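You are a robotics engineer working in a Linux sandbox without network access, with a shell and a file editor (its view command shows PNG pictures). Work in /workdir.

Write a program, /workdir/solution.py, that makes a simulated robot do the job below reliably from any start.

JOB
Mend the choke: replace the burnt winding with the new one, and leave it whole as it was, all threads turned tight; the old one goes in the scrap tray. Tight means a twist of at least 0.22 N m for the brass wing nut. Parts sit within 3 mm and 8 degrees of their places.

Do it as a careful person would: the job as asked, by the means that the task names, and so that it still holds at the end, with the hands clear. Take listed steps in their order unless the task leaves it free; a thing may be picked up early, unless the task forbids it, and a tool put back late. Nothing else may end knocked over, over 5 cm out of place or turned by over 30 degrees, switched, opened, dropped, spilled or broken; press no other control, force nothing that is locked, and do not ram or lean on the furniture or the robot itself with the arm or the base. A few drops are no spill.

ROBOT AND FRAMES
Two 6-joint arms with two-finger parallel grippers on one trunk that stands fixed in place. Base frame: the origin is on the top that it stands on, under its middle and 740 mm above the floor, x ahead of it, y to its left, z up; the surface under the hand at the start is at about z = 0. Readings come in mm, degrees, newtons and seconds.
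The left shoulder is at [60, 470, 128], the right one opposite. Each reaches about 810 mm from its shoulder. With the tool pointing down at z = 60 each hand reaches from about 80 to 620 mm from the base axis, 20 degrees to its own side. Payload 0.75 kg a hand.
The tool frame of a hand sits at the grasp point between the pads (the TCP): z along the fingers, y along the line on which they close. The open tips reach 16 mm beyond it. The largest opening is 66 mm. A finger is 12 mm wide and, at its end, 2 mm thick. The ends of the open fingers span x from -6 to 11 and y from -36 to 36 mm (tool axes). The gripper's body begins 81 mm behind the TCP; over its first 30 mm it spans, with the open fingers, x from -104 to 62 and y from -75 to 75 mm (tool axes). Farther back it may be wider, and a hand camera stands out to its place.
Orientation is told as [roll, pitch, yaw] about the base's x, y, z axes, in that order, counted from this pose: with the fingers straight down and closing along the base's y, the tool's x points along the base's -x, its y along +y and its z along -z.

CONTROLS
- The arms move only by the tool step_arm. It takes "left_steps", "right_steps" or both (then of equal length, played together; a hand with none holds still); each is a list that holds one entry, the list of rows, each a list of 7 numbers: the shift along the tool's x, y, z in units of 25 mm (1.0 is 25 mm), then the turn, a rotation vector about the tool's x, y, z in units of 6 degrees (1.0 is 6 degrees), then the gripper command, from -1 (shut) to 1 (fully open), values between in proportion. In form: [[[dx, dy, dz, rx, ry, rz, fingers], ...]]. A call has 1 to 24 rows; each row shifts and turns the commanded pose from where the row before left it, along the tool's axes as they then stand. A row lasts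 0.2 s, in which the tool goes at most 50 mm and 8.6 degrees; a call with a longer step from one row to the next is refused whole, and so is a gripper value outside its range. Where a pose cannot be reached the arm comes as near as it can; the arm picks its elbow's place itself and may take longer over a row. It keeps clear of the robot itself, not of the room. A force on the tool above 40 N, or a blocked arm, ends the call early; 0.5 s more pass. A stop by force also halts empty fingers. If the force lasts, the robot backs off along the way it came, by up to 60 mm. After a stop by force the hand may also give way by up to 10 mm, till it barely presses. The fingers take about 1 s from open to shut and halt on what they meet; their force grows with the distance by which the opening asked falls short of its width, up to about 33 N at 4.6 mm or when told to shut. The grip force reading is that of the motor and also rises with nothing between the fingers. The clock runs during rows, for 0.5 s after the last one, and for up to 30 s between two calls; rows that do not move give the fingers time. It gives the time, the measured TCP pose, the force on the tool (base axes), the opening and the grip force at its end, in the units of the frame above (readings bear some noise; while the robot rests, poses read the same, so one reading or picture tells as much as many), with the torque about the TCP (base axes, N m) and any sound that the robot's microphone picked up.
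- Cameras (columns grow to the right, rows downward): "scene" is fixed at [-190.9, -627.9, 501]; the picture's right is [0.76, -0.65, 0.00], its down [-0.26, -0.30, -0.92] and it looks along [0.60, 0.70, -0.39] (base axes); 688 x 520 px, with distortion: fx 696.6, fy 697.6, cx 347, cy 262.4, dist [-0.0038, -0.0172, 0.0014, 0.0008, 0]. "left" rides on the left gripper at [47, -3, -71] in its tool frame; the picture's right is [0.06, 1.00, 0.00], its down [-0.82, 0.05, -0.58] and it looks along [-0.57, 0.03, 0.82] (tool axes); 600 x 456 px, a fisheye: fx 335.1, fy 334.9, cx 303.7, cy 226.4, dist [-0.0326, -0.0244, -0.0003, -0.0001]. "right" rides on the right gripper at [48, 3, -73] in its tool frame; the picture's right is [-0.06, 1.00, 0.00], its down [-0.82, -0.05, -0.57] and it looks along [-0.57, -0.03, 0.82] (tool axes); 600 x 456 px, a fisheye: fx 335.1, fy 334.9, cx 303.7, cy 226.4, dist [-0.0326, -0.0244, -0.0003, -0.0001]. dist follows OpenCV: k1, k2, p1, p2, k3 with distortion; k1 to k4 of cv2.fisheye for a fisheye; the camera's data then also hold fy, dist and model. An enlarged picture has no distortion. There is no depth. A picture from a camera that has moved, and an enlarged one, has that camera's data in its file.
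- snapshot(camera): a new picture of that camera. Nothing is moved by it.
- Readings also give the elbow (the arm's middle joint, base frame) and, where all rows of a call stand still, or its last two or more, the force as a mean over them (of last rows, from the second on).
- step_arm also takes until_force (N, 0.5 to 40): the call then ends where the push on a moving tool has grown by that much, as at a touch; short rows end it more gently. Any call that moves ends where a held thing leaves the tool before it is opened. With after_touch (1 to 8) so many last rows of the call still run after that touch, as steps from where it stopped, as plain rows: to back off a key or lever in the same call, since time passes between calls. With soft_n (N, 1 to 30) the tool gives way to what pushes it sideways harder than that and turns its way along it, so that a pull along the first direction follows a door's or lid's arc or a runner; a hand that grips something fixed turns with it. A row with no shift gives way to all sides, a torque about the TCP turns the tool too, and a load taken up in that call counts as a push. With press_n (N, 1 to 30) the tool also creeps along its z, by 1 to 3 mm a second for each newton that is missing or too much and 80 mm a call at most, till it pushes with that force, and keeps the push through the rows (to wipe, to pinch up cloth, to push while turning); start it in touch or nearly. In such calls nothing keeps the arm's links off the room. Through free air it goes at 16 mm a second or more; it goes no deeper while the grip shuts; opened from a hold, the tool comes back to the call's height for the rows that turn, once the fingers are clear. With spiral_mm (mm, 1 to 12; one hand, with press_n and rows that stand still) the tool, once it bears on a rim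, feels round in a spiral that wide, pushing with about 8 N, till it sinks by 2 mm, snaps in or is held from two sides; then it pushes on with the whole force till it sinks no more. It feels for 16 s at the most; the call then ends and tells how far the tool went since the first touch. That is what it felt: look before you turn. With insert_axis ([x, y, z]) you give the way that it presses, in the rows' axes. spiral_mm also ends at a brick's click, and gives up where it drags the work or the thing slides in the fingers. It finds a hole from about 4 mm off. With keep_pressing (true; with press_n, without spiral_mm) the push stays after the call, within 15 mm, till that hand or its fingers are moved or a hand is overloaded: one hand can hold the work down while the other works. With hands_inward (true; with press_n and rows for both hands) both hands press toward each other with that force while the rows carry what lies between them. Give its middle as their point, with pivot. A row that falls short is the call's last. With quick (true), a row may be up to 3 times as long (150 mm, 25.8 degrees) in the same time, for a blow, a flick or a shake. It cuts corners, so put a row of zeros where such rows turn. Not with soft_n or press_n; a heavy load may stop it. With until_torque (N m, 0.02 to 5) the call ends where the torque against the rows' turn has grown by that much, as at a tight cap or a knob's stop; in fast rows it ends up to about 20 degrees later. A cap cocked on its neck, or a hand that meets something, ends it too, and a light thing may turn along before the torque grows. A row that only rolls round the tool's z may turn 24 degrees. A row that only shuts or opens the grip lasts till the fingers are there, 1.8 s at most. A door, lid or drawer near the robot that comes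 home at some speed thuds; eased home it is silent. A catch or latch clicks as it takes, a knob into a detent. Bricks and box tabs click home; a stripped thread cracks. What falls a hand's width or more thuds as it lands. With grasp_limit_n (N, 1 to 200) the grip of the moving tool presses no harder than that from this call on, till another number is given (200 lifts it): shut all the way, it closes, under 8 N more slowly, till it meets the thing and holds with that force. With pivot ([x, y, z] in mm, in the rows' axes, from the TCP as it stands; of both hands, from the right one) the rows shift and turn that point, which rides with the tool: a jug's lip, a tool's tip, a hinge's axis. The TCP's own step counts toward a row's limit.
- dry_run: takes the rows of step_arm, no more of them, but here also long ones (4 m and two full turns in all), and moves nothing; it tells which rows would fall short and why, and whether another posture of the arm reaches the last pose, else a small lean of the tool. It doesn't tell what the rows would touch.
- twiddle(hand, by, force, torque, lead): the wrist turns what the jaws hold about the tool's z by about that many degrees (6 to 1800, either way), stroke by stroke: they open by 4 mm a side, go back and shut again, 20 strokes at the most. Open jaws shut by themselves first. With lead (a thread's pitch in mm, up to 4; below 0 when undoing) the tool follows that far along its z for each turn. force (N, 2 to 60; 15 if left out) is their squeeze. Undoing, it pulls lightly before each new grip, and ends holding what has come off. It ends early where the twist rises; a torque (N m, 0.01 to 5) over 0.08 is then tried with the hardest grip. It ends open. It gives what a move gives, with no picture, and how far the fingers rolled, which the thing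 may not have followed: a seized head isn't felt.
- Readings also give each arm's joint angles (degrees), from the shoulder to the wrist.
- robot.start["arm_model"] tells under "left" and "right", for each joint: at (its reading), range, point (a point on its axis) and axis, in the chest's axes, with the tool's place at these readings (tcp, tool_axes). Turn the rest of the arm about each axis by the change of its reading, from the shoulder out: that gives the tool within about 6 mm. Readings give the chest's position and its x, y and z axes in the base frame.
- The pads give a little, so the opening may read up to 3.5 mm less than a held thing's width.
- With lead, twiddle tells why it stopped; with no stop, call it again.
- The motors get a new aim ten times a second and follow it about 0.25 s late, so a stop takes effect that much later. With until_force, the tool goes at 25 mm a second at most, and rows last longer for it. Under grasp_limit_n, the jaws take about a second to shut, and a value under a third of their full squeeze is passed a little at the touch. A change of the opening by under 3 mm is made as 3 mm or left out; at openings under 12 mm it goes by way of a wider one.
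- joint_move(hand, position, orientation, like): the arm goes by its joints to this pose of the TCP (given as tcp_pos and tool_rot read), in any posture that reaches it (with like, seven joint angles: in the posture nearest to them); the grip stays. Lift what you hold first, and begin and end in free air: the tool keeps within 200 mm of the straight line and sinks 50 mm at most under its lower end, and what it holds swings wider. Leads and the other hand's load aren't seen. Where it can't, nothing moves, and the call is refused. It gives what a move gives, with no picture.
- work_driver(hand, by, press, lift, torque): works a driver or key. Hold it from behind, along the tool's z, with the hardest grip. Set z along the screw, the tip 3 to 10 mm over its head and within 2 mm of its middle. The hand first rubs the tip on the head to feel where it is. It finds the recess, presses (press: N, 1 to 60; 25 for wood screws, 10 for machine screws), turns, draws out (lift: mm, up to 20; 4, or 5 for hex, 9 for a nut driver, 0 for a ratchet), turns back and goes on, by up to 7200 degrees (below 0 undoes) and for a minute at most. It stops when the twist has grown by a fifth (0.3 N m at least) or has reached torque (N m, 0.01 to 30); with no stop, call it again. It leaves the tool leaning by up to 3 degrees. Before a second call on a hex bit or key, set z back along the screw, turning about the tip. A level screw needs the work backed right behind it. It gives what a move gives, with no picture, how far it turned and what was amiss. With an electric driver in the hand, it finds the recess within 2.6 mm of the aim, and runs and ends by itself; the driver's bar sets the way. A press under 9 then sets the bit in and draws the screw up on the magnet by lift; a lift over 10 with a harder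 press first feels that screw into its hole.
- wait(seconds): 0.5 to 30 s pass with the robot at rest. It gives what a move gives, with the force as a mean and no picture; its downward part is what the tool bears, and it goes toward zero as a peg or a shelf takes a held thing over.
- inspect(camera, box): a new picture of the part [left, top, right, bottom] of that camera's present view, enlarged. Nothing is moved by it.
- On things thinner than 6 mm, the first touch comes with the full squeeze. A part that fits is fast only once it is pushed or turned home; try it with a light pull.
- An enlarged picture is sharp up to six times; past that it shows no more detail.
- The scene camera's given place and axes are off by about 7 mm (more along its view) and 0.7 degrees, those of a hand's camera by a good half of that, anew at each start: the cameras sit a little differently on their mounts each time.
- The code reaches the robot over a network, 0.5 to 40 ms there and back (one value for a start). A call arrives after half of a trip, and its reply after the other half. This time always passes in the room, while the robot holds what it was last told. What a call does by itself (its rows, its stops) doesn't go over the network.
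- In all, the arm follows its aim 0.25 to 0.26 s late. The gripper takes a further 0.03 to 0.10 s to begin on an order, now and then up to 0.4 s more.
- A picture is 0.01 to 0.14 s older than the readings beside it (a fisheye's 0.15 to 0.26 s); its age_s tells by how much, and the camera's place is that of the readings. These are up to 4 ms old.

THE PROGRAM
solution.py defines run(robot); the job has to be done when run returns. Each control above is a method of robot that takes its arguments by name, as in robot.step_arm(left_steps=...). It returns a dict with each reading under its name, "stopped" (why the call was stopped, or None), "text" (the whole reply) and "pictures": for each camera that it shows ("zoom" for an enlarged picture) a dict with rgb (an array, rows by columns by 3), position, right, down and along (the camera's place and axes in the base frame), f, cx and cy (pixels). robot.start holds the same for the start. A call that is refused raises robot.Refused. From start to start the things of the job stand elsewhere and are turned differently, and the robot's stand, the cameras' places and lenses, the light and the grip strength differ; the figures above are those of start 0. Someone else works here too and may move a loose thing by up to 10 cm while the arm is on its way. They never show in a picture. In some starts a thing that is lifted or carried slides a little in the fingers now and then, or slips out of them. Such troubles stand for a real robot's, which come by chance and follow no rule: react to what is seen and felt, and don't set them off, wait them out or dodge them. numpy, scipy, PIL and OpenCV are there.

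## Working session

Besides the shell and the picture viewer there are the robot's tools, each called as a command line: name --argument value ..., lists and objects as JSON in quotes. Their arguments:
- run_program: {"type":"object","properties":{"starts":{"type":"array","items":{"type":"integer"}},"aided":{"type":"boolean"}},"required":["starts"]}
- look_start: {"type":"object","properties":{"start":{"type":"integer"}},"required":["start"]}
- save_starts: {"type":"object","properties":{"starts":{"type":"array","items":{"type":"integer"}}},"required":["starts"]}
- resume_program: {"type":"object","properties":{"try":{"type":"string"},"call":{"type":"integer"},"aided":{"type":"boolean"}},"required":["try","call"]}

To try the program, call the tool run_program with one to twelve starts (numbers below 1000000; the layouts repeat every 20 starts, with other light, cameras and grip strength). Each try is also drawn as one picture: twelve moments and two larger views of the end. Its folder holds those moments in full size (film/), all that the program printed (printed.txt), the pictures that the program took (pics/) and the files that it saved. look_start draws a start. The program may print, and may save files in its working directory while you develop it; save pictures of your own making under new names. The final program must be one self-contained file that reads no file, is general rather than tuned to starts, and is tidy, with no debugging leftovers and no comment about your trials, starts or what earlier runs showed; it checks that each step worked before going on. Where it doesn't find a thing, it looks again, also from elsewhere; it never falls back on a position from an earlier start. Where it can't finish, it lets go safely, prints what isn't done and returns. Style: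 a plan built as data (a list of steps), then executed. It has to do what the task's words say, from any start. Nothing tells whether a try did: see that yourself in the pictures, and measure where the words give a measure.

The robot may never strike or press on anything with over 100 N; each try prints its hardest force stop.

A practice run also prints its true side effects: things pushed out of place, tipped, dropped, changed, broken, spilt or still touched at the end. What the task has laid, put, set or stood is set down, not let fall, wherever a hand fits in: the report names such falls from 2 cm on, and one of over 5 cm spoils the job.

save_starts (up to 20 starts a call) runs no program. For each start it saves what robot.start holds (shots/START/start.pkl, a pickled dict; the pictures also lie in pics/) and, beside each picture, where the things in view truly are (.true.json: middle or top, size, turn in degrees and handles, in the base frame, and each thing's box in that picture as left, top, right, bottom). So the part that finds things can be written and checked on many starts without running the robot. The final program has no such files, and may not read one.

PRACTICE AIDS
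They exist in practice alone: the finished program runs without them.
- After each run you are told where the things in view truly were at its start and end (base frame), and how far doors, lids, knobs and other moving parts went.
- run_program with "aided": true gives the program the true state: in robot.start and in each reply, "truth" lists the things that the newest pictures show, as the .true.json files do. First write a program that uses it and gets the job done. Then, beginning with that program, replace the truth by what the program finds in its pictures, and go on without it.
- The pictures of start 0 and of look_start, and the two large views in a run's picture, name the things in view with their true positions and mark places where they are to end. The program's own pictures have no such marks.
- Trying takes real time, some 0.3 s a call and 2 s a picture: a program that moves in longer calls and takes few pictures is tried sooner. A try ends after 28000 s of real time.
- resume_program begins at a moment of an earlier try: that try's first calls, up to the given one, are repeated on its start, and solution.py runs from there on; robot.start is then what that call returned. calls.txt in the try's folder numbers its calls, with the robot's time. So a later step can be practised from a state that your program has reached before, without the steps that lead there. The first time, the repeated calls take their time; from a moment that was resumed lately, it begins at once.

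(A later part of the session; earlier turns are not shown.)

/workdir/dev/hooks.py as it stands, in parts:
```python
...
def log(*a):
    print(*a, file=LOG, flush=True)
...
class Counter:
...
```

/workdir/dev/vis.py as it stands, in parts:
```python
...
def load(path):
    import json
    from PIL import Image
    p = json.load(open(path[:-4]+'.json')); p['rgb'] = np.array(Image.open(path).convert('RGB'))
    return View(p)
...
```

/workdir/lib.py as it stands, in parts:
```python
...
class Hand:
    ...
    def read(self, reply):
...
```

View /tmp/m.png

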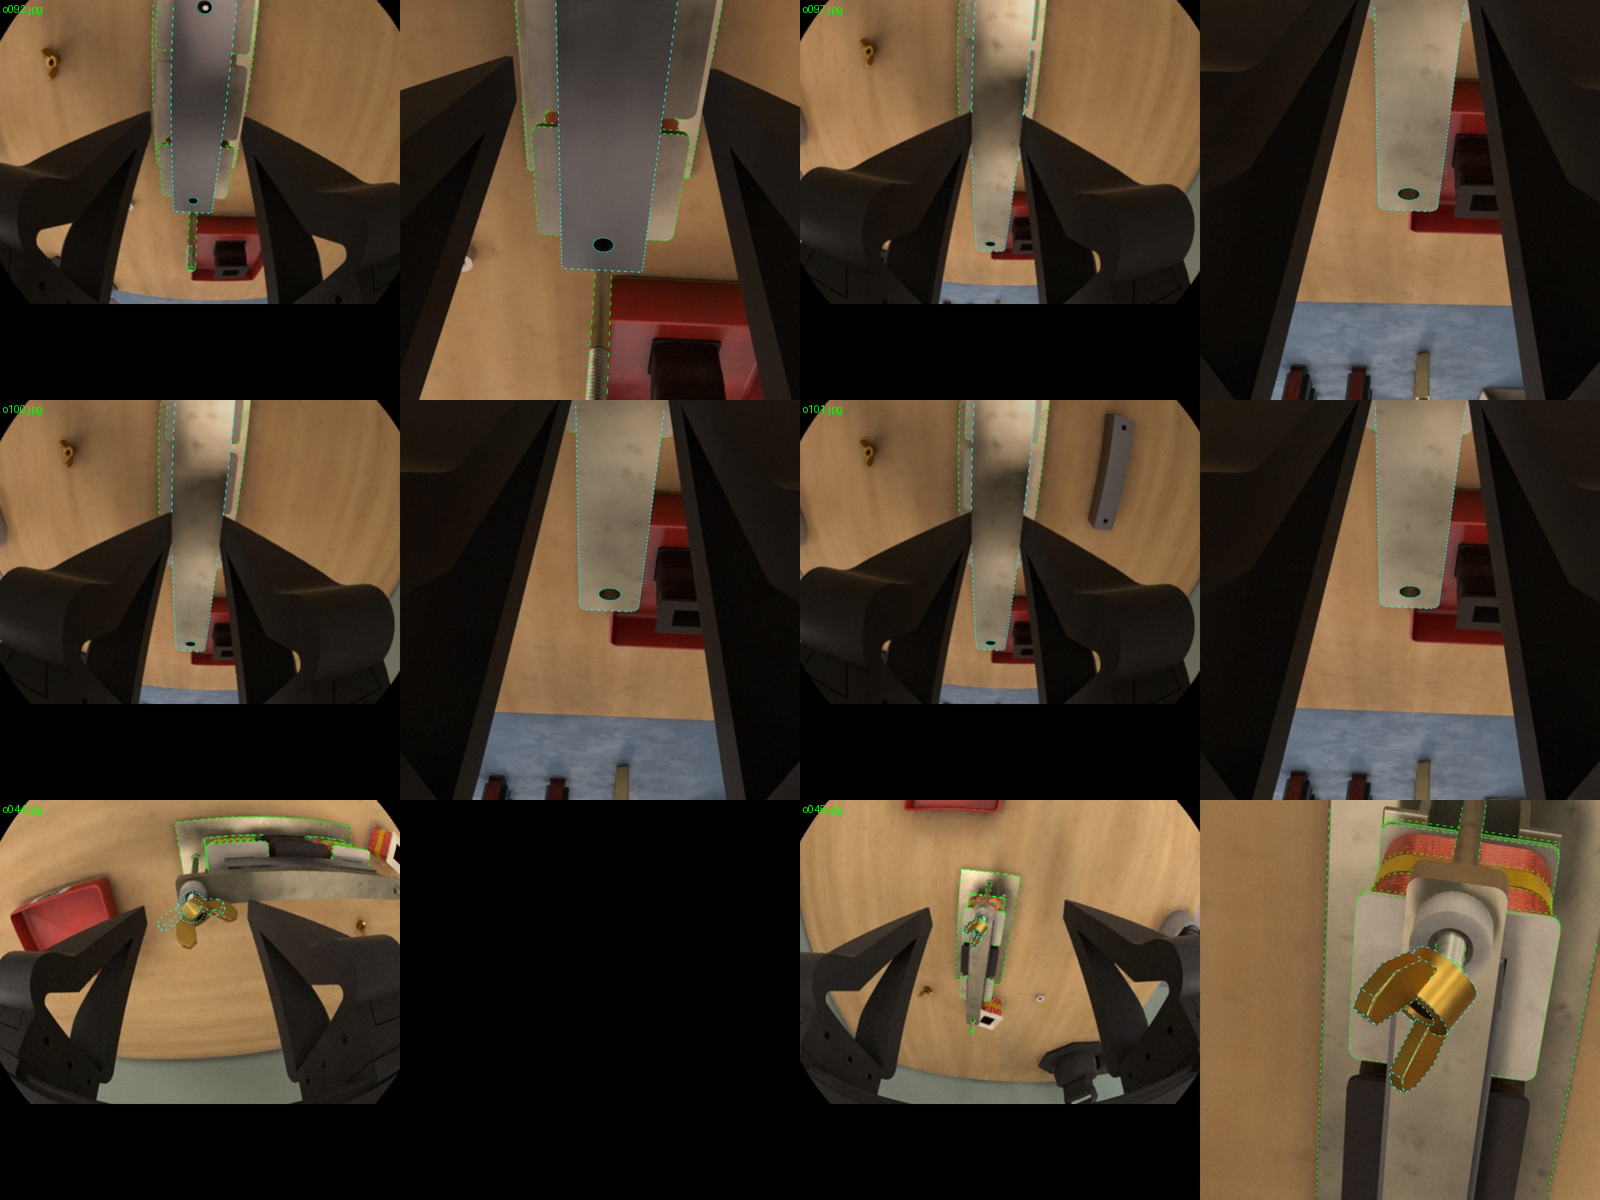

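```bash
cd /workdir; python3 - <<'E'
import glob,re,pickle,numpy as np,collections
cnt=collections.Counter(); pulls=[]
for f in sorted(glob.glob('runs/02[0-7]_*/log.txt')):
    L=open(f).read().split('\n'); step=''; seq=[]
    for i,l in enumerate(L):
        if l.startswith('STEP'): step=l.split(' call')[0][5:]
        m=re.match(r'  lowered 96.00 \[(.*)\]',l)
        if m and step=='seat bar': seq.append(round(float(m[1].split()[2]),1))
        m=re.match(r'  pull (\S+)',l)
        if m: pulls.append((float(m[1]),f[5:17],step))
    if seq and max(seq)>5: print(f[5:17],seq[:8])
    cnt[bool(seq)]+=1
print(cnt); pulls.sort(); print(len(pulls),[ (p[0],p[1][-3:],p[2][5]) for p in pulls[:22]], np.percentile([p[0] for p in pulls],[25,50,75]))
C=pickle.load(open('runs/027_start118/calls.pkl','rb'))
for i in range(560,567):
    k,kw,r=C[i]; print(i+1,k,r.get('t'),r.get('left_tcp_pos'),r.get('left_gripper_width'),[(t['name'][:5],t['centre'],t['tilt']) for t in r.get('truth') or [] if t['name'][:5] in('lamin','clamp','choke')],[a for a in r if 'sound' in a or 'heard' in a])
E
grep -n "thud\|heard" runs/027_start118/log.txt | cut -c1-200 | head
```

```text
020_start47/ [12.5, 12.5, 0.3]
020_start48/ [12.0, 12.0, 5.0, 5.0, -0.1]
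020_start51/ [12.7, 12.5, 0.2]
020_start56/ [12.1, 12.2, -0.2]
023_start72/ [13.4, 13.4, 10.5, 0.1]
024_start52/ [12.5, 12.5, 0.7, 0.3]
025_start80/ [12.5, 12.4, 12.9, 12.8, 0.7, 0.6]
025_start85/ [12.3, 12.3, 4.4, 1.0, 0.1]
027_start112 [9.4, 1.2, 1.2]
027_start116 [12.3, 12.2, 0.8, 0.4]
027_start118 [12.6, 11.6, 11.6, 12.5, 12.4, 0.2, 12.2, 12.1]
Counter({True: 47, False: 11})
119 [(1.29, '58/', 'r'), (1.58, '67/', 'r'), (1.61, '118', 'r'), (1.91, '58/', 'r'), (2.7, '58/', 'r'), (2.92, '50/', 'l'), (3.0, '112', 'l'), (3.0, '122', 'r'), (3.08, '81/', 'r'), (3.21, '70/', 'r'), (3.41, '114', 'l'), (3.49, '47/', 'l'), (3.67, '32/', 'l'), (3.68, '74/', 'l'), (3.97, '74/', 'r'), (4.22, '65/', 'r'), (4.25, '113', 'r'), (4.34, '70/', 'l'), (4.45, '83/', 'l'), (4.45, '112', 'r'), (4.47, '61/', 'l'), (4.48, '121', 'l')] [4.7   5.38  6.405]
561 step_arm 863.5 [372.4, 70.6, 145.0] 19.5 [('lamin', [370.0, 69.0, 85.0], 0), ('clamp', [370.0, 69.0, 128.0], 1), ('choke', [370.0, 70.0, 64.0], 0)] []
562 step_arm 865.2 [372.4, 70.8, 140.4] 19.5 [('lamin', [370.0, 69.0, 85.0], 0), ('clamp', [370.0, 69.0, 123.0], 0), ('choke', [370.0, 70.0, 64.0], 0)] []
563 step_arm 867.9 [371.6, 70.8, 129.9] 19.5 [('lamin', [370.0, 69.0, 85.0], 0), ('clamp', [370.0, 69.0, 113.0], 0), ('choke', [370.0, 70.0, 64.0], 0)] []
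564 step_arm 870.4 [372.1, 70.5, 128.8] 19.5 [('lamin', [484.0, 74.0, 12.0], 2), ('clamp', [370.0, 69.0, 113.0], 0), ('choke', [369.0, 69.0, 64.0], 0)] []
565 step_arm 872.9 [372.0, 70.5, 128.8] 19.5 [('lamin', [485.0, 74.0, 11.0], 0), ('clamp', [370.0, 69.0, 113.0], 0), ('choke', [369.0, 69.0, 64.0], 0)] []
566 step_arm 875.6 [372.8, 71.1, 158.0] 19.5 [('lamin', [485.0, 74.0, 11.0], 0), ('clamp', [371.0, 69.0, 142.0], 1), ('choke', [369.0, 69.0, 64.0], 0)] []
567 step_arm 877.1 [372.0, 71.4, 155.1] 19.5 [('lamin', [485.0, 74.0, 11.0], 0), ('clamp', [370.0, 70.0, 139.0], 1), ('choke', [369.0, 69.0, 64.0], 0)] []
```

```bash
cd /workdir && wc -l src/*.py final_v1.py solution.py && cat build.sh
```

```text
   176 src/a_geometry.py
    80 src/b_shapes.py
   367 src/c_vision.py
   283 src/d_arm.py
   163 src/e_plan.py
   729 src/f_job.py
  1782 final_v1.py
  1875 solution.py
  5455 total
#!/bin/bash
# ./build.sh -> final solution.py (notes stripped); ./build.sh dev [tail...] -> with logging hooks
cd /workdir; cat src/*.py > lib.py
if [ -n "$1" ]; then shift; cat lib.py dev/hooks.py "$@" > solution.py; else grep -v '^ *note(' lib.py > solution.py; fi
python3 -m py_compile solution.py
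```

```bash
cd /workdir && cat src/e_plan.py src/f_job.py | head -c 29000
```

```text
# ---------------------------------------------------------------- parts and ways

def grips(height, yaws, offset=2.5):
    """Poses of the tool in a part's frame, with the finger tips so high above its underside."""
    return [pose([0, 0, height + 16], turn([0, 0, yaw]) @ DOWN) @ pose([-offset, 0, 0]) for yaw in yaws]


WING_GRIPS, HUB_GRIPS = grips(3.5, (90, 270), 0), grips(3.2, (0, 180), 0)     # only the second bears much twist
BUSH_GRIPS = grips(2.5, (0, 90, 180, 270))
LEANS = [0, 12, -12, 24, -24, 34, -34, 44, -44]                               # about the line between the fingers
ROUND_NUT = 49.4        # the opening at which the fingers can turn round a nut


class Part:
    """A loose thing: where it belongs on the choke, how high its underside must be to be free of it, its
    usual grips, and the axes across which the fingers can take it."""

    def __init__(self, name, shape, seat=None, free_z=0.0, usual=(), spans=(), kg=0.0):
        self.name, self.shape, self.seat, self.free_z = name, shape, seat, free_z
        self.grips, self.spans, self.kg = usual, np.array(spans), kg
        self.T, self.lost, self.hand, self.held = None, True, None, None
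        self.undone = 0.0

    def where(self):
        return self.hand.tool() @ self.held if self.hand else self.T

    def aloft(self, T=None):
        """Whether it is up on the choke, not down on the table."""
        return self.shape.bottom(self.T if T is None else T) > 15

    def width(self, grip):
        return np.ptp(self.shape.points @ self.spans[abs(self.spans @ grip[:3, 1]).argmax()])

    def opening(self, grip):
        return min(OPEN, self.width(grip) + 16)

    def turned(self, T, angles):
        return T @ pose(self.shape.middle, turn(angles)) @ pose(-self.shape.middle)

    def twins(self, T):
        """The pose, and the one that looks much the same."""
        return [T] + [self.turned(T, angles) for shape, angles in ((YOKE, [90, 0, 0]), (NEW_WINDING, [0, 0, 90]),
                                                                   (BURNT_WINDING, [0, 0, 90])) if self.shape is shape]

    def odd_grips(self, ground, leans=LEANS):
        """More grips on the part as it lies: leaning, shallow, off its middle or across other faces."""
        bite, found = self.shape.middle[2] - apply(self.grips[0], TIPS)[2], []
        shifts, backs = (0, 22, -22) if self.shape.radius > 50 else (0,), (0, 9) if self.shape is YOKE else (0,)
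        for y in np.vstack([self.spans, -self.spans]) @ self.T[:3, :3].T:
            if abs(y[2]) > 0.65:
                continue
            z = -upward(y)
            for lean, shift, back in product(leans, shifts, backs):
                pad = apply(self.T, self.shape.middle + [shift, 0, 0]) + z * (bite - back - 4)
                tool = pose(pad, np.c_[np.cross(y, z), y, z] @ turn([0, lean, 0])) @ pose([-3, 0, -12])
                P = hand_points(self.opening(inv(self.T) @ tool))
                rise = max(0.0, ground.lack(apply(tool, P[P[:, 2] > 15]), 0) + 1.5)
                grip = inv(self.T) @ pose(-z * rise) @ tool
                if rise < 3.6 and apply(inv(grip), self.shape.points)[:, 2].min() > -50:
                    found.append(grip)
        return found

    def touches(self):
        """Poses of the tool with its shut finger tips on top of the part as it lies, the likeliest to serve first."""
        frame = flat(pose(apply(self.T, self.shape.middle), self.T[:3, :3]))
        P, found = apply(inv(frame) @ self.T, self.shape.points), []
        for along, lean, across in product((0, 0.9, -0.9), LEANS, (0, 0.6, -0.6)):
            point = P.max(0) * [along, across, 0]
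            point[2] = P[np.argsort(norm((P - point)[:, :2], axis=1))[:15], 2].max()
            found += [frame @ pose(point, turn([0, 0, yaw]) @ DOWN @ turn([0, lean, 0])) @ pose([-3, 0, -16])
                      for yaw in (90, -90, 0, 180)]
        return found

    def landings(self, spot, grip):
        """How the part may be let go at a spot: upright, or if the hand would then lean too far, so little
        short of it that it falls upright by itself."""
        tool, points = spot @ grip, self.shape.points
        lean, axis = 180 - tilt_of(tool), np.cross(tool[:3, 2], [0, 0, -1])
        if lean < 48:
            return [spot]
        most = math.degrees(math.atan2(points[points[:, 2] < 0.1, 1].max(), self.shape.middle[2])) - 10
        poses = [pose(spot[:3, 3], turn(axis / norm(axis) * slant) @ spot[:3, :3])
                 for slant in (0.6 * most, 0.8 * most, most) if lean - slant < 58]
        return [raised(T, -self.shape.bottom(T)) for T in poses]


def upward(y):
    """The steepest way up between two fingers that close along y."""
    up = np.array([0, 0, 1]) - y * y[2]
    return up / norm(up)


def make_parts():
    across, middle, (x, y, z) = grips(32, (0, 180)), pose([0, 0, WINDING_Z]), np.eye(3)
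    round_about = [turn([0, 0, yaw])[0] for yaw in range(0, 180, 15)]
    parts = [Part('tray', TRAY),
             Part('new winding', NEW_WINDING, middle, LEG_TOP, across, (x, y, z), 0.2),
             Part('burnt winding', BURNT_WINDING, middle, LEG_TOP, across, (x, y, z), 0.2),
             Part('yoke', YOKE, pose([0, 0, LEG_TOP]), PIN_TOP, grips(7, (0, 180)), (y, z), 0.5),
             Part('bar', BAR, pose([0, 0, BAR_Z]), STUD_TOP, grips(2, (0, 180)), (y, z), 0.25)]
    for side, at in (('left', -STUD_X), ('right', STUD_X)):
        parts += [Part(side + ' bush', BUSH, pose([at, 0, BUSH_Z]), STUD_TOP, BUSH_GRIPS, round_about + [z]),
                  Part(side + ' nut', NUT, pose([at, 0, NUT_Z]), STUD_TOP, WING_GRIPS, (x, y))]
    return {part.name: part for part in parts}


class Ground:
    """The heights of what stands on the table, but for what is thinner than so many cells."""

    CELL, CORNER, SIZE = 2.0, np.array([-100, -600]), np.array([500, 600])

    def __init__(self, things, thinnest=1):
        top = np.zeros(self.SIZE[::-1], np.float32)
        solids = [apply(T, solid.corners) for shape, T in things for solid in shape.solids]
        for P in sorted(solids, key=lambda P: P[:, 2].max()):
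            cv2.fillConvexPoly(top, cv2.convexHull(self.cells(P)), float(P[:, 2].max()))
        self.maps = {0: cv2.morphologyEx(top, cv2.MORPH_OPEN, np.ones((thinnest, thinnest)))}

    def cells(self, P):
        return ((P[..., :2] - self.CORNER) / self.CELL).round().clip(0, self.SIZE - 1).astype(np.int32)

    def height(self, P, margin):
        if margin not in self.maps:
            disc = cv2.getStructuringElement(cv2.MORPH_ELLIPSE, (2 * int(margin / self.CELL) + 1,) * 2)
            self.maps[margin] = cv2.dilate(self.maps[0], disc)
        cells = self.cells(P)
        return self.maps[margin][cells[..., 1], cells[..., 0]]

    def lack(self, P, margin):
        """By how much the points would have to rise to be clear of all within the margin."""
        return (self.height(P, margin) - P[..., 2]).max(-1)

    def admits(self, tool, opening, margin):
        """Whether the gripper has room there, its body with that margin."""
        P = hand_points(opening)
        tips = P[:, 2] > -25
        return self.lack(apply(tool, P[tips]), 2) < 1.5 and self.lack(apply(tool, P[~tips]), margin) < -6


def hand_points(opening):
    return np.vstack([gripper_shape(round(opening)).points, HOUSING.points])


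def route(hand, start, goal, ground, body, floor=0.0):
    """Postures that lead from start to goal in an arch over what stands between, or None."""
    postures = [start] + hand.line(start, goal, 15)
    poses = [hand.tool(q) for q in postures]
    lifts = [max(0.0, ground.lack(apply(T, body), 14) + 11, ground.lack(hand.chain.forearm(q), 40) + 11,
                 floor + 16 - T[2, 3]) for q, T in zip(postures, poses)]
    run = np.cumsum([0] + [norm(gap(A, B) * [1, 1, 0, 1, 1, 1]) + 1e-3 for A, B in zip(poses, poses[1:])])
    height = np.array([T[2, 3] for T in poses]) + lifts
    corners = [0]
    while corners[-1] < len(poses) - 1:
        i = corners[-1]
        slope = (height[i + 1:] - height[i]) / (run[i + 1:] - run[i])
        corners.append(i + 1 + np.flatnonzero((slope.max() - slope) * (run[i + 1:] - run[i]) < 3)[-1])
    tools = [raised(poses[i], lifts[i]) for i in corners if lifts[i] > 3 or 0 < i < corners[-1]]
    way = [hand.solve(hand.ease(T) if ground.lack(apply(hand.ease(T), body), 14) < -5 else T, goal) for T in tools]
    if any(q is None for q in way):
        return route(hand, start, goal, ground, body) if floor else None
    return way + [goal]


# ---------------------------------------------------------------- knowing where things are

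UPRIGHT = [pose(yaw=yaw) for yaw in range(-180, 0, 15)]
TABLE = list(table_grid((220, 330, 440, 550), (-330, -165, 0, 165, 330)))


class Bench:
    """The two hands and what they know of the table.  The choke anchors all places."""

    def __init__(self, robot):
        self.robot, self.errors = robot, Errors()
        self.hands = [Hand(robot, name, self.errors) for name in ('left', 'right')]
        self.parts = make_parts()
        self.choke = None

    def things(self, *but):
        things = [(p.shape, p.where()) for p in self.parts.values() if not p.lost and p not in but]
        return things if self.choke is None or CORE in but else things + [(CORE, self.choke)]

    def seated(self, part):
        """Whether the part is on its leg, its pins or its studs."""
        if part.lost or part.seat is None:
            return False
        miss = inv(self.choke @ part.seat) @ part.where()
        return norm(miss[:2, 3]) < 6 and tilt_of(miss) < 7 and -5 < miss[2, 3] < part.free_z - part.seat[2, 3]

    def blinds(self, hand, *but):
        return [hand.blind()] + [(shape, T, 0.0) for shape, T in self.things(*but)]

    def doubt(self, hand):
        """How the hand's pose depends on the filter's state, and how unsure it is."""
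        H = self.errors.sensitivity(hand.index, hand.tool(), hand.chain.forward(hand.q)[1])
        return H, H @ self.errors.P @ H.T + spread(0.5, 0.5, 0.5, 0.2, 0.2, 0.3)

    def correct(self, hand, sight, seen, noise):
        """Takes in that the choke was seen at this pose."""
        T = hand.tool()
        self.errors.update(self.doubt(hand)[0], gap(self.choke @ inv(seen) @ T, T), noise)
        sight.camera = hand.tool() @ hand.mount

    def locate(self, hand, sight, searches=1):
        """Corrects the hand's place by the choke in its pictures; tells whether the choke was seen."""
        T = hand.tool()
        moved = 0 if hand.seen_from is None else norm(gap(T, hand.seen_from) * [1, 1, 1, 2, 2, 2])
        self.errors.loosen(hand.index, T, 0.3 + min(1.0, moved / 150), 0.06 + min(0.2, moved / 800))
        hand.seen_from = T
        fit = sight.fit(CORE, self.choke, pose(T[:3, 3]), self.doubt(hand)[1], self.blinds(hand, CORE), searches)
        note('  locate', fit.score, fit.amount, fit.offset)
        if fit.score < 0.52 + max(0, 40 - fit.amount) / 100 or fit.amount < 15:
            return False
        noise = np.linalg.inv(fit.information + np.eye(6) * 1e-4) + spread(0.1, 0.1, 0.1, 0.08, 0.08, 0.08)
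        self.correct(hand, sight, fit.T, noise)
        return True

    def find_choke(self, hand, sight):
        """Seeks the choke in the whole picture: it may be new to us, or have been moved."""
        first = self.choke is None
        if first:
            aboard = {p: p.seat for p in self.parts.values() if p.seat is not None and p.shape is not NEW_WINDING}
        else:
            aboard = {p: inv(self.choke) @ p.T for p in self.parts.values() if self.seated(p) and not p.hand}
        whole = Shape(CORE.solids + [Solid(apply(T, solid.corners), solid.weight, solid.tone)
                                     for p, T in aboard.items() for solid in p.shape.solids])
        seen = sight.find(whole, UPRIGHT, self.blinds(hand, CORE, *aboard), 10, 3)
        if seen is None:
            return False
        if seen[:3, 0] @ ([0, -1, 0] if first else self.choke[:3, 0]) < 0:
            seen = seen @ pose(yaw=180)
        miss = None if first else gap(self.choke @ inv(seen) @ hand.tool(), hand.tool())
        if first or miss @ np.linalg.solve(self.doubt(hand)[1] + spread(1, 1, 2, 0.5, 0.5, 0.5), miss) > 25:
            self.choke = flat(seen)
            self.errors.P[:6, :6] += spread(1.5, 1.5, 0, 0, 0, 0.5)
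            for part, T in aboard.items():
                part.T, part.lost = self.choke @ T, False
            note('choke at', self.choke[:3, 3], yaw_of(self.choke))
        self.correct(hand, sight, seen, spread(2, 2, 2, 0.6, 0.6, 0.6))
        return self.locate(hand, sight, 2)

    def find_new(self, hand, sight):
        """Seeks the things not yet seen on the table, and makes sure of them in enlarged pictures."""
        for part in self.parts.values():
            blinds = self.blinds(hand, part)
            T = sight.find(part.shape, UPRIGHT, blinds) if part.T is None else None
            if T is not None:
                close = Sight(sight.views[0], sight.camera)
                hand.zoom(close, apply(T, part.shape.middle), 25 + 2 * part.shape.radius)
                fits = [close.fit(part.shape, T, T, spread(2, 2, 2, 0.7, 0.7, 5), blinds) for T in part.twins(T)]
                fit = max(fits, key=lambda f: f.score)
                note('  found', part.name, np.array([f.score for f in fits]), fit.amount, sight=close, job=self, hand=hand, part=part, fit=fit)
                if fit.score > 0.6 and fit.amount > 8:
                    part.T, part.lost = fit.T, False

    def measure(self, hand, sight, part):
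        T, seated = part.where(), self.seated(part)
        if not part.hand and not seated and (part.aloft() or tilt_of(T) > 4 or tilt_of(hand.tool()) < 174):
            pivot, doubt = pose(apply(T, part.shape.middle)), spread(3, 3, 3, 2, 2, 3)
        elif part.shape is BUSH:
            shift, tilt = (2, 3) if part.hand else (1, 0.6) if seated else (3, 0.6)
            pivot, doubt = T, spread(shift, shift, 1.2, tilt, tilt, 0.01)
        elif part.hand:
            pivot, doubt = hand.tool() @ pose([0, 0, 10]), spread(1.5, 0.6, 1.5, 1.2, 4, 1.2)
        elif seated and part.shape is NUT:
            T = pose([*(self.choke @ part.seat)[:2, 3], T[2, 3]], yaw=yaw_of(T))
            pivot, doubt = T, spread(0.2, 0.2, 1.2, 0.3, 0.3, 9)
        elif seated:
            pivot, doubt = T, spread(0.8, 0.8, 1.2, 0.7, 0.7, 1)
        else:
            pivot, doubt = T, spread(3, 3, 1.5, 0.6, 0.6, 5)
        blinds = self.blinds(hand, part)
        fit = sight.fit(part.shape, T, pivot, doubt, blinds, 2)
        if fit.score < 0.6:
            wide = sight.fit(part.shape, T, pivot, doubt * 9, blinds, 4)
            fit = wide if wide.score > fit.score + 0.1 else fit
        note('  see', part.name, fit.score, fit.amount, fit.offset, sight=sight, job=self, hand=hand, part=part, fit=fit)
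        if fit.score < 0.42 or fit.amount < 8:
            part.lost = not part.hand
            raise Again(f'the {part.name} is not seen at its place')
        part.T = fit.T
        if part.hand:
            part.held = inv(hand.tool()) @ fit.T

    def observe(self, hand, part, close=True, at_choke=False):
        """Looks at the choke and at a part, and corrects what is known of the hand and the part."""
        if hand.part and not self.holds(hand):
            raise Again(f'the {part.name} has slipped out')
        sight = hand.look()
        if close:
            point = apply(part.where(), part.shape.middle)
            if part.shape.radius > 50:
                point = point - hand.tool()[:3, 0] * (part.shape.radius - 25)
            hand.zoom(sight, point, min(100, 40 + 2 * part.shape.radius))
        at_choke = at_choke or part.aloft() and not part.hand
        if not self.locate(hand, sight) and at_choke and not self.locate(hand, sight, 4):
            raise Again('the choke is not seen at its place')
        self.measure(hand, sight, part)
        return sight

    def holds(self, hand):
        """Whether the fingers are still shut on their part; if not, it is lost."""
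        part = hand.part
        width = part.width(inv(part.held))
        if hand.opening < min(width - 6, 0.6 * width):
            self.let_go(part)
            part.lost = True
        return not part.lost

    def let_go(self, part):
        hand = part.hand
        hand.load = 0.0
        hand.relax()
        part.T, part.hand, hand.part = part.where(), None, None
        hand.fingers(part.opening(inv(part.held)))

    # ---- going about

    def way(self, hand, start, goal, ground, part, held):
        """Postures that carry a part from start to goal, or None.  Between the table and the choke's middle
        it goes square to the choke's side, and rises or sinks beside it."""
        body = np.vstack([hand_points(part.width(inv(held))), apply(held, part.shape.points)])
        stops = [start, goal]
        for order in (1, -1):
            tool = hand.tool(stops[::order][0])
            here, there = [inv(self.choke) @ hand.tool(q) @ held for q in (start, goal)[::order]]
            if norm(here[:2, 3]) < 40 and norm(there[:2, 3]) > 70 and there[2, 3] < 60:
                side = np.sign(there[1, 3])
                out = 80 - (side * apply(here, part.shape.points)[:, 1]).min()
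                high = pose(self.choke[:3, 1] * side * out) @ tool
                low = raised(high, max(ground.lack(apply(high, body), 14) + 11, 35 - part.shape.bottom(here)))
                beside = [hand.solve(T) for T in (high, low)[::order]]
                if all(q is not None and q[2] > 20 + 40 * part.kg for q in beside):
                    stops[1:1] = beside
        legs = [route(hand, a, b, ground, body) for a, b in zip(stops, stops[1:])]
        return None if None in legs else sum(legs, [])

    def travel(self, hand, tool):
        """Takes the hand, with what it holds, over everything to that pose."""
        for other in self.hands:
            if other is not hand:
                self.rest(other)
        hand.resting = False
        self.fly(hand, tool)

    def fly(self, hand, tool):
        part, goal, ground = hand.part, hand.posture(tool), Ground(self.things(hand.part))
        if part:
            way = self.way(hand, hand.q, goal, ground, part, part.held)
        else:
            way = route(hand, hand.q, goal, ground, hand_points(hand.opening), 55)
        if way is None:
            raise Again(f'the {hand.name} hand finds no way')
        hand.drive(way, 18 if part else 28)

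    def rest(self, hand):
        if not hand.resting:
            self.fly(hand, pose([340, 360 * hand.side, 230], DOWN))
            hand.resting = True

    def lookout(self, hand, point, swing, back, z):
        """The pose, or the nearest one within easy reach, from which the hand looks at a point from so
        far back; with no swing it looks away from its shoulder."""
        shoulder = hand.chain.points[1][:2]
        out = point[:2] - shoulder
        yaw = math.degrees(math.atan2(out[1], out[0])) + swing * hand.side
        out = out - back * turn([0, 0, yaw])[:2, 0]
        return pose([*(shoulder + out * np.clip(norm(out), 285, 500) / norm(out)), z], turn([0, 0, yaw]) @ DOWN)

    def scan(self, hand, tool):
        """Takes a picture from this pose, and corrects the hand's place by the choke if it shows."""
        self.travel(hand, tool)
        if not hand.part:
            hand.fingers(OPEN)
        sight = hand.look()
        sight.shows_choke = self.choke is not None and self.locate(hand, sight, 3) or self.find_choke(hand, sight)
        return sight

    def sweep(self, points):
        """Looks at each point, from three sides in turn; yields the hand and its sight."""
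        for point, swing in zip(points, cycle((0, 50, -40))):
            hands = [h for h in self.hands if h.part] or self.hands
            hand = min(hands, key=lambda h: norm(h.chain.points[1] - point))
            tool = self.lookout(hand, point, swing, 20, 225)
            if hand.solve(tool) is not None:
                yield hand, self.scan(hand, tool)

    def rummage(self, part, points, last):
        """Likely poses of a lost part, by pictures of these points."""
        evidence = [Evidence(sight, self.blinds(hand)) for hand, sight in self.sweep(points)]
        ground = Ground(self.things(*[hand.part for hand in self.hands]), 5)
        return Rummage(evidence, part.shape, ground).poses(last) if evidence else [last]

    def examine(self, part, lead):
        """Seeks a lost part round about a pose, then looks closely at the likeliest; tells whether it is there."""
        guesses, looks = self.rummage(part, [apply(lead, part.shape.middle)] * 3, lead), []
        point = apply(guesses[0], part.shape.middle)
        for hand, sight in self.sweep([point] * 3):
            hand.zoom(sight, point, 30 + 2 * part.shape.radius)
            looks.append((sight, self.blinds(hand)))
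        if part.seat is not None and norm(gap(guesses[0], self.choke)[:2]) < STUD_X + 30:
            guesses.append(self.choke @ part.seat)
        best = max((polish(looks, part.shape, T) for T in guesses), key=lambda found: found[0])
        score, T = max((polish(looks, part.shape, T) for T in part.twins(best[1])), key=lambda found: found[0])
        note('  examined', part.name, best[0], score, sight=sight, job=self, hand=hand, part=part, fit=Fit(T, None), looks=looks)
        if score > 0.55:
            T = part.turned(T, [180 * (T[2, 2] < 0 and part.shape is not NUT), 0, 0])
            T = part.turned(T, [0, 0, 180 * (T[:3, 0] @ part.T[:3, 0] < 0)])
            part.T, part.lost = raised(T, max(0, -1 - part.shape.bottom(T))), False
        return not part.lost

    def look_round(self):
        """Makes sure of the choke's place, then finds whatever is lost."""
        near = HUB[:3, 3] if self.choke is None else self.choke[:3, 3]
        points = [near] * 3 + sorted(TABLE, key=lambda p: norm(p - near))
        if not any(sight.shows_choke for _, sight in self.sweep(points)):
            raise Failed('the choke is not to be seen')
        for part in self.parts.values():
            if part.T is None:
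                for hand, sight in self.sweep(points):
                    self.find_new(hand, sight)
                    if not part.lost:
                        break
            elif part.lost and not self.examine(part, part.T):
                any(self.examine(part, lead) for lead in self.rummage(part, TABLE, part.T))
            if part.lost:
                raise Failed(f'the {part.name} is not to be seen')


# ---------------------------------------------------------------- the job

TIGHT = 0.5         # N m as the wrist reads it: the 0.22 asked for, the joint's friction and a margin
PLAY = 22.0         # so far the fingers slide round a tight nut's hub till they meet its wings
LAG = 10.0          # so far a dragged part stays behind the hand's command


class Job(Bench):
    def over(self, part, T, height=14):
        """The part's pose just clear above T.  On the choke it is levelled, lest it jam on a stud."""
        if not part.aloft(T):
            return raised(T, height)
        low, least = min(apply(T, part.shape.points), key=lambda p: p[2]), 8
        if tilt_of(T) < 25:
            least += 2 * (T[2, 3] - low[2])
            T = pose(low, turn(np.degrees(np.cross(T[:3, 2], [0, 0, 1])))) @ pose(-low) @ T
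        return raised(T, max(least, part.free_z + 5 - low[2]))

    def hover(self, hand, part, T, grip):
        """The tool's pose with its tips just above the part."""
        tool = T @ grip
        up = upward(tool[:3, 1])
        return hand.ease(pose(up * (((apply(T, part.shape.points) - apply(tool, TIPS)) @ up).max() + 11)) @ tool)

    def reach(self, hand, tools, ground):
        """The hand's postures at these poses; None if it lacks reach or its forearm room."""
        found = []
        for tool in tools:
            found.append(hand.solve(tool))
            if found[-1] is None or ground.lack(hand.chain.forearm(found[-1]), 40) > -8:
                return None
        return np.array(found)

    def postures(self, hand, grip, part, T, ground, height=14):
        """The hand's postures at the part, above it and with it lifted; None if it lacks reach or room."""
        if not ground.admits(T @ grip, part.opening(grip), 8):
            return None
        return self.reach(hand, (T @ grip, self.hover(hand, part, T, grip), self.over(part, T, height) @ grip), ground)

    def takes(self, part, T, grips, ground):
        """The ways to take the part at T, as (hand, grip, postures), the easiest first."""
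        def awkward(grip, Q):
            return (norm(apply(grip, TIPS) - apply(part.grips[0], TIPS)) - tilt_of(T @ grip) + abs(Q[:, 5]).max() / 8
                    + 1.5 * max(0, 50 - Q[:, 2].min()) - 20 * ground.admits(T @ grip, part.opening(grip), 16))
        found = [(hand, grip, self.postures(hand, grip, part, T, ground)) for hand, grip in product(self.hands, grips)]
        return sorted((take for take in found if take[2] is not None), key=lambda take: awkward(*take[1:]))

    def choose(self, part, takes, T, ground):
        """Of these takes, the hand and grip that best bring the part to T, or None."""
        options, on_table = [], part.shape.bottom(T) < 1
        for hand, grip, there in takes:
            here = self.postures(hand, grip, part, T, ground, 48)
            if here is None or on_table and (here[0, 2] < 48 or not ground.admits(T @ grip, part.opening(grip), 22)):
                continue
            if self.way(hand, there[-1], here[-1], ground, part, inv(grip)) is not None:
                Q = np.vstack([there, here])
                cost = abs(Q[0, 5] - Q[-1, 5]) + abs(Q[:, 5]).max() + 4 * max(0, 45 - Q[:, 2].min())
                options.append((cost, hand, grip))
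        return min(options, key=lambda o: o[0])[1:] if options else None

    def spots(self, part, ground, hands):
        """Free places on the table for a part within the reach of these hands, the nearest first."""
        places, near, found = table_grid(np.arange(190, 521, 15), np.arange(-330, 331, 15)), part.where(), []
        reaches = [norm((places - hand.chain.points[1])[:, :2], axis=1) for hand in hands]
        reach, cramped = np.max(reaches, 0), np.min(reaches, 0) < 270
        along, across = apply(inv(self.choke), places)[:, :2].T
        shunned = across > -70 if part.shape.radius > 30 else (abs(along) < 120) & (abs(across) < 135)
        for yaw in (0, 180, 90, -90):
            R = turn([0, 0, yaw_of(near) + yaw])
            P = places[:, None] + part.shape.points[::3] @ R.T
            free = (ground.height(P, 44).max(1) == 0) & (P[..., 0].min(1) > 150) & (reach < 545)
            between_arms = (abs(P[..., 1]).min(1) < 70) & (places[:, 0] < 300) & (len(hands) == 1)
            cost = norm(places - near[:3, 3], axis=1) + abs(yaw) / 3 + 3 * np.maximum(0, reach - 490)
            cost += 1000 * between_arms + 80 * shunned + 150 * cramped
            found += [(c, pose(p, R)) for c, p in zip(cost[free], places[free])]
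        return [T for _, T in sorted(found, key=lambda f: f[0])]

    def plan_move(self, part, goals):
        """A hand, a grip and where to take the part: to the first goal that can be reached, or else to a
        free place on the table from which it can go on.  None if there is no such move."""
        ground = Ground(self.things(part))
        if part.hand:
            takes = [(part.hand, inv(part.held), part.hand.q[None])]
        else:
            takes = self.takes(part, part.T, part.grips, ground)
        for T in goals:
            choice = self.choose(part, takes, T, ground)
            if choice:
                return (*choice, T)
        ends = [take[:2] for T in goals for take in self.takes(part, T, part.grips, ground)]
        if not part.hand:
            takes += self.takes(part, part.T, part.odd_grips(ground), ground)
        for hand in dict.fromkeys(take[0] for take in takes):
            onward = [end for end in ends if end[0] is hand] or ends or [(hand, grip) for grip in part.grips]
            spots = list(islice((T for T in self.spots(part, ground, {hand, onward[0][0]})
                                 if any(self.postures(*end, part, T, ground) is not None for end in onward)), 80))
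            for take, spot in product((take for take in takes if take[0] is hand), spots):
                for T in part.landings(spot, take[1]):
                    if self.choose(part, [take], T, ground):
                        return (*take[:2], T)
        return None

    def plan_drag(self, part):
        """A hand, where it touches a part that no hand can lift where it lies, and the shift to a better place."""
        ground, P = Ground(self.things(part)), part.shape.points
        P = apply(part.T, P.clip(P.min(0) + [3, 3, 0], P.max(0) - [3, 3, 0]))
        touches = [tool for tool in part.touches() if ground.admits(tool, 0, 8)]
        for leans
```

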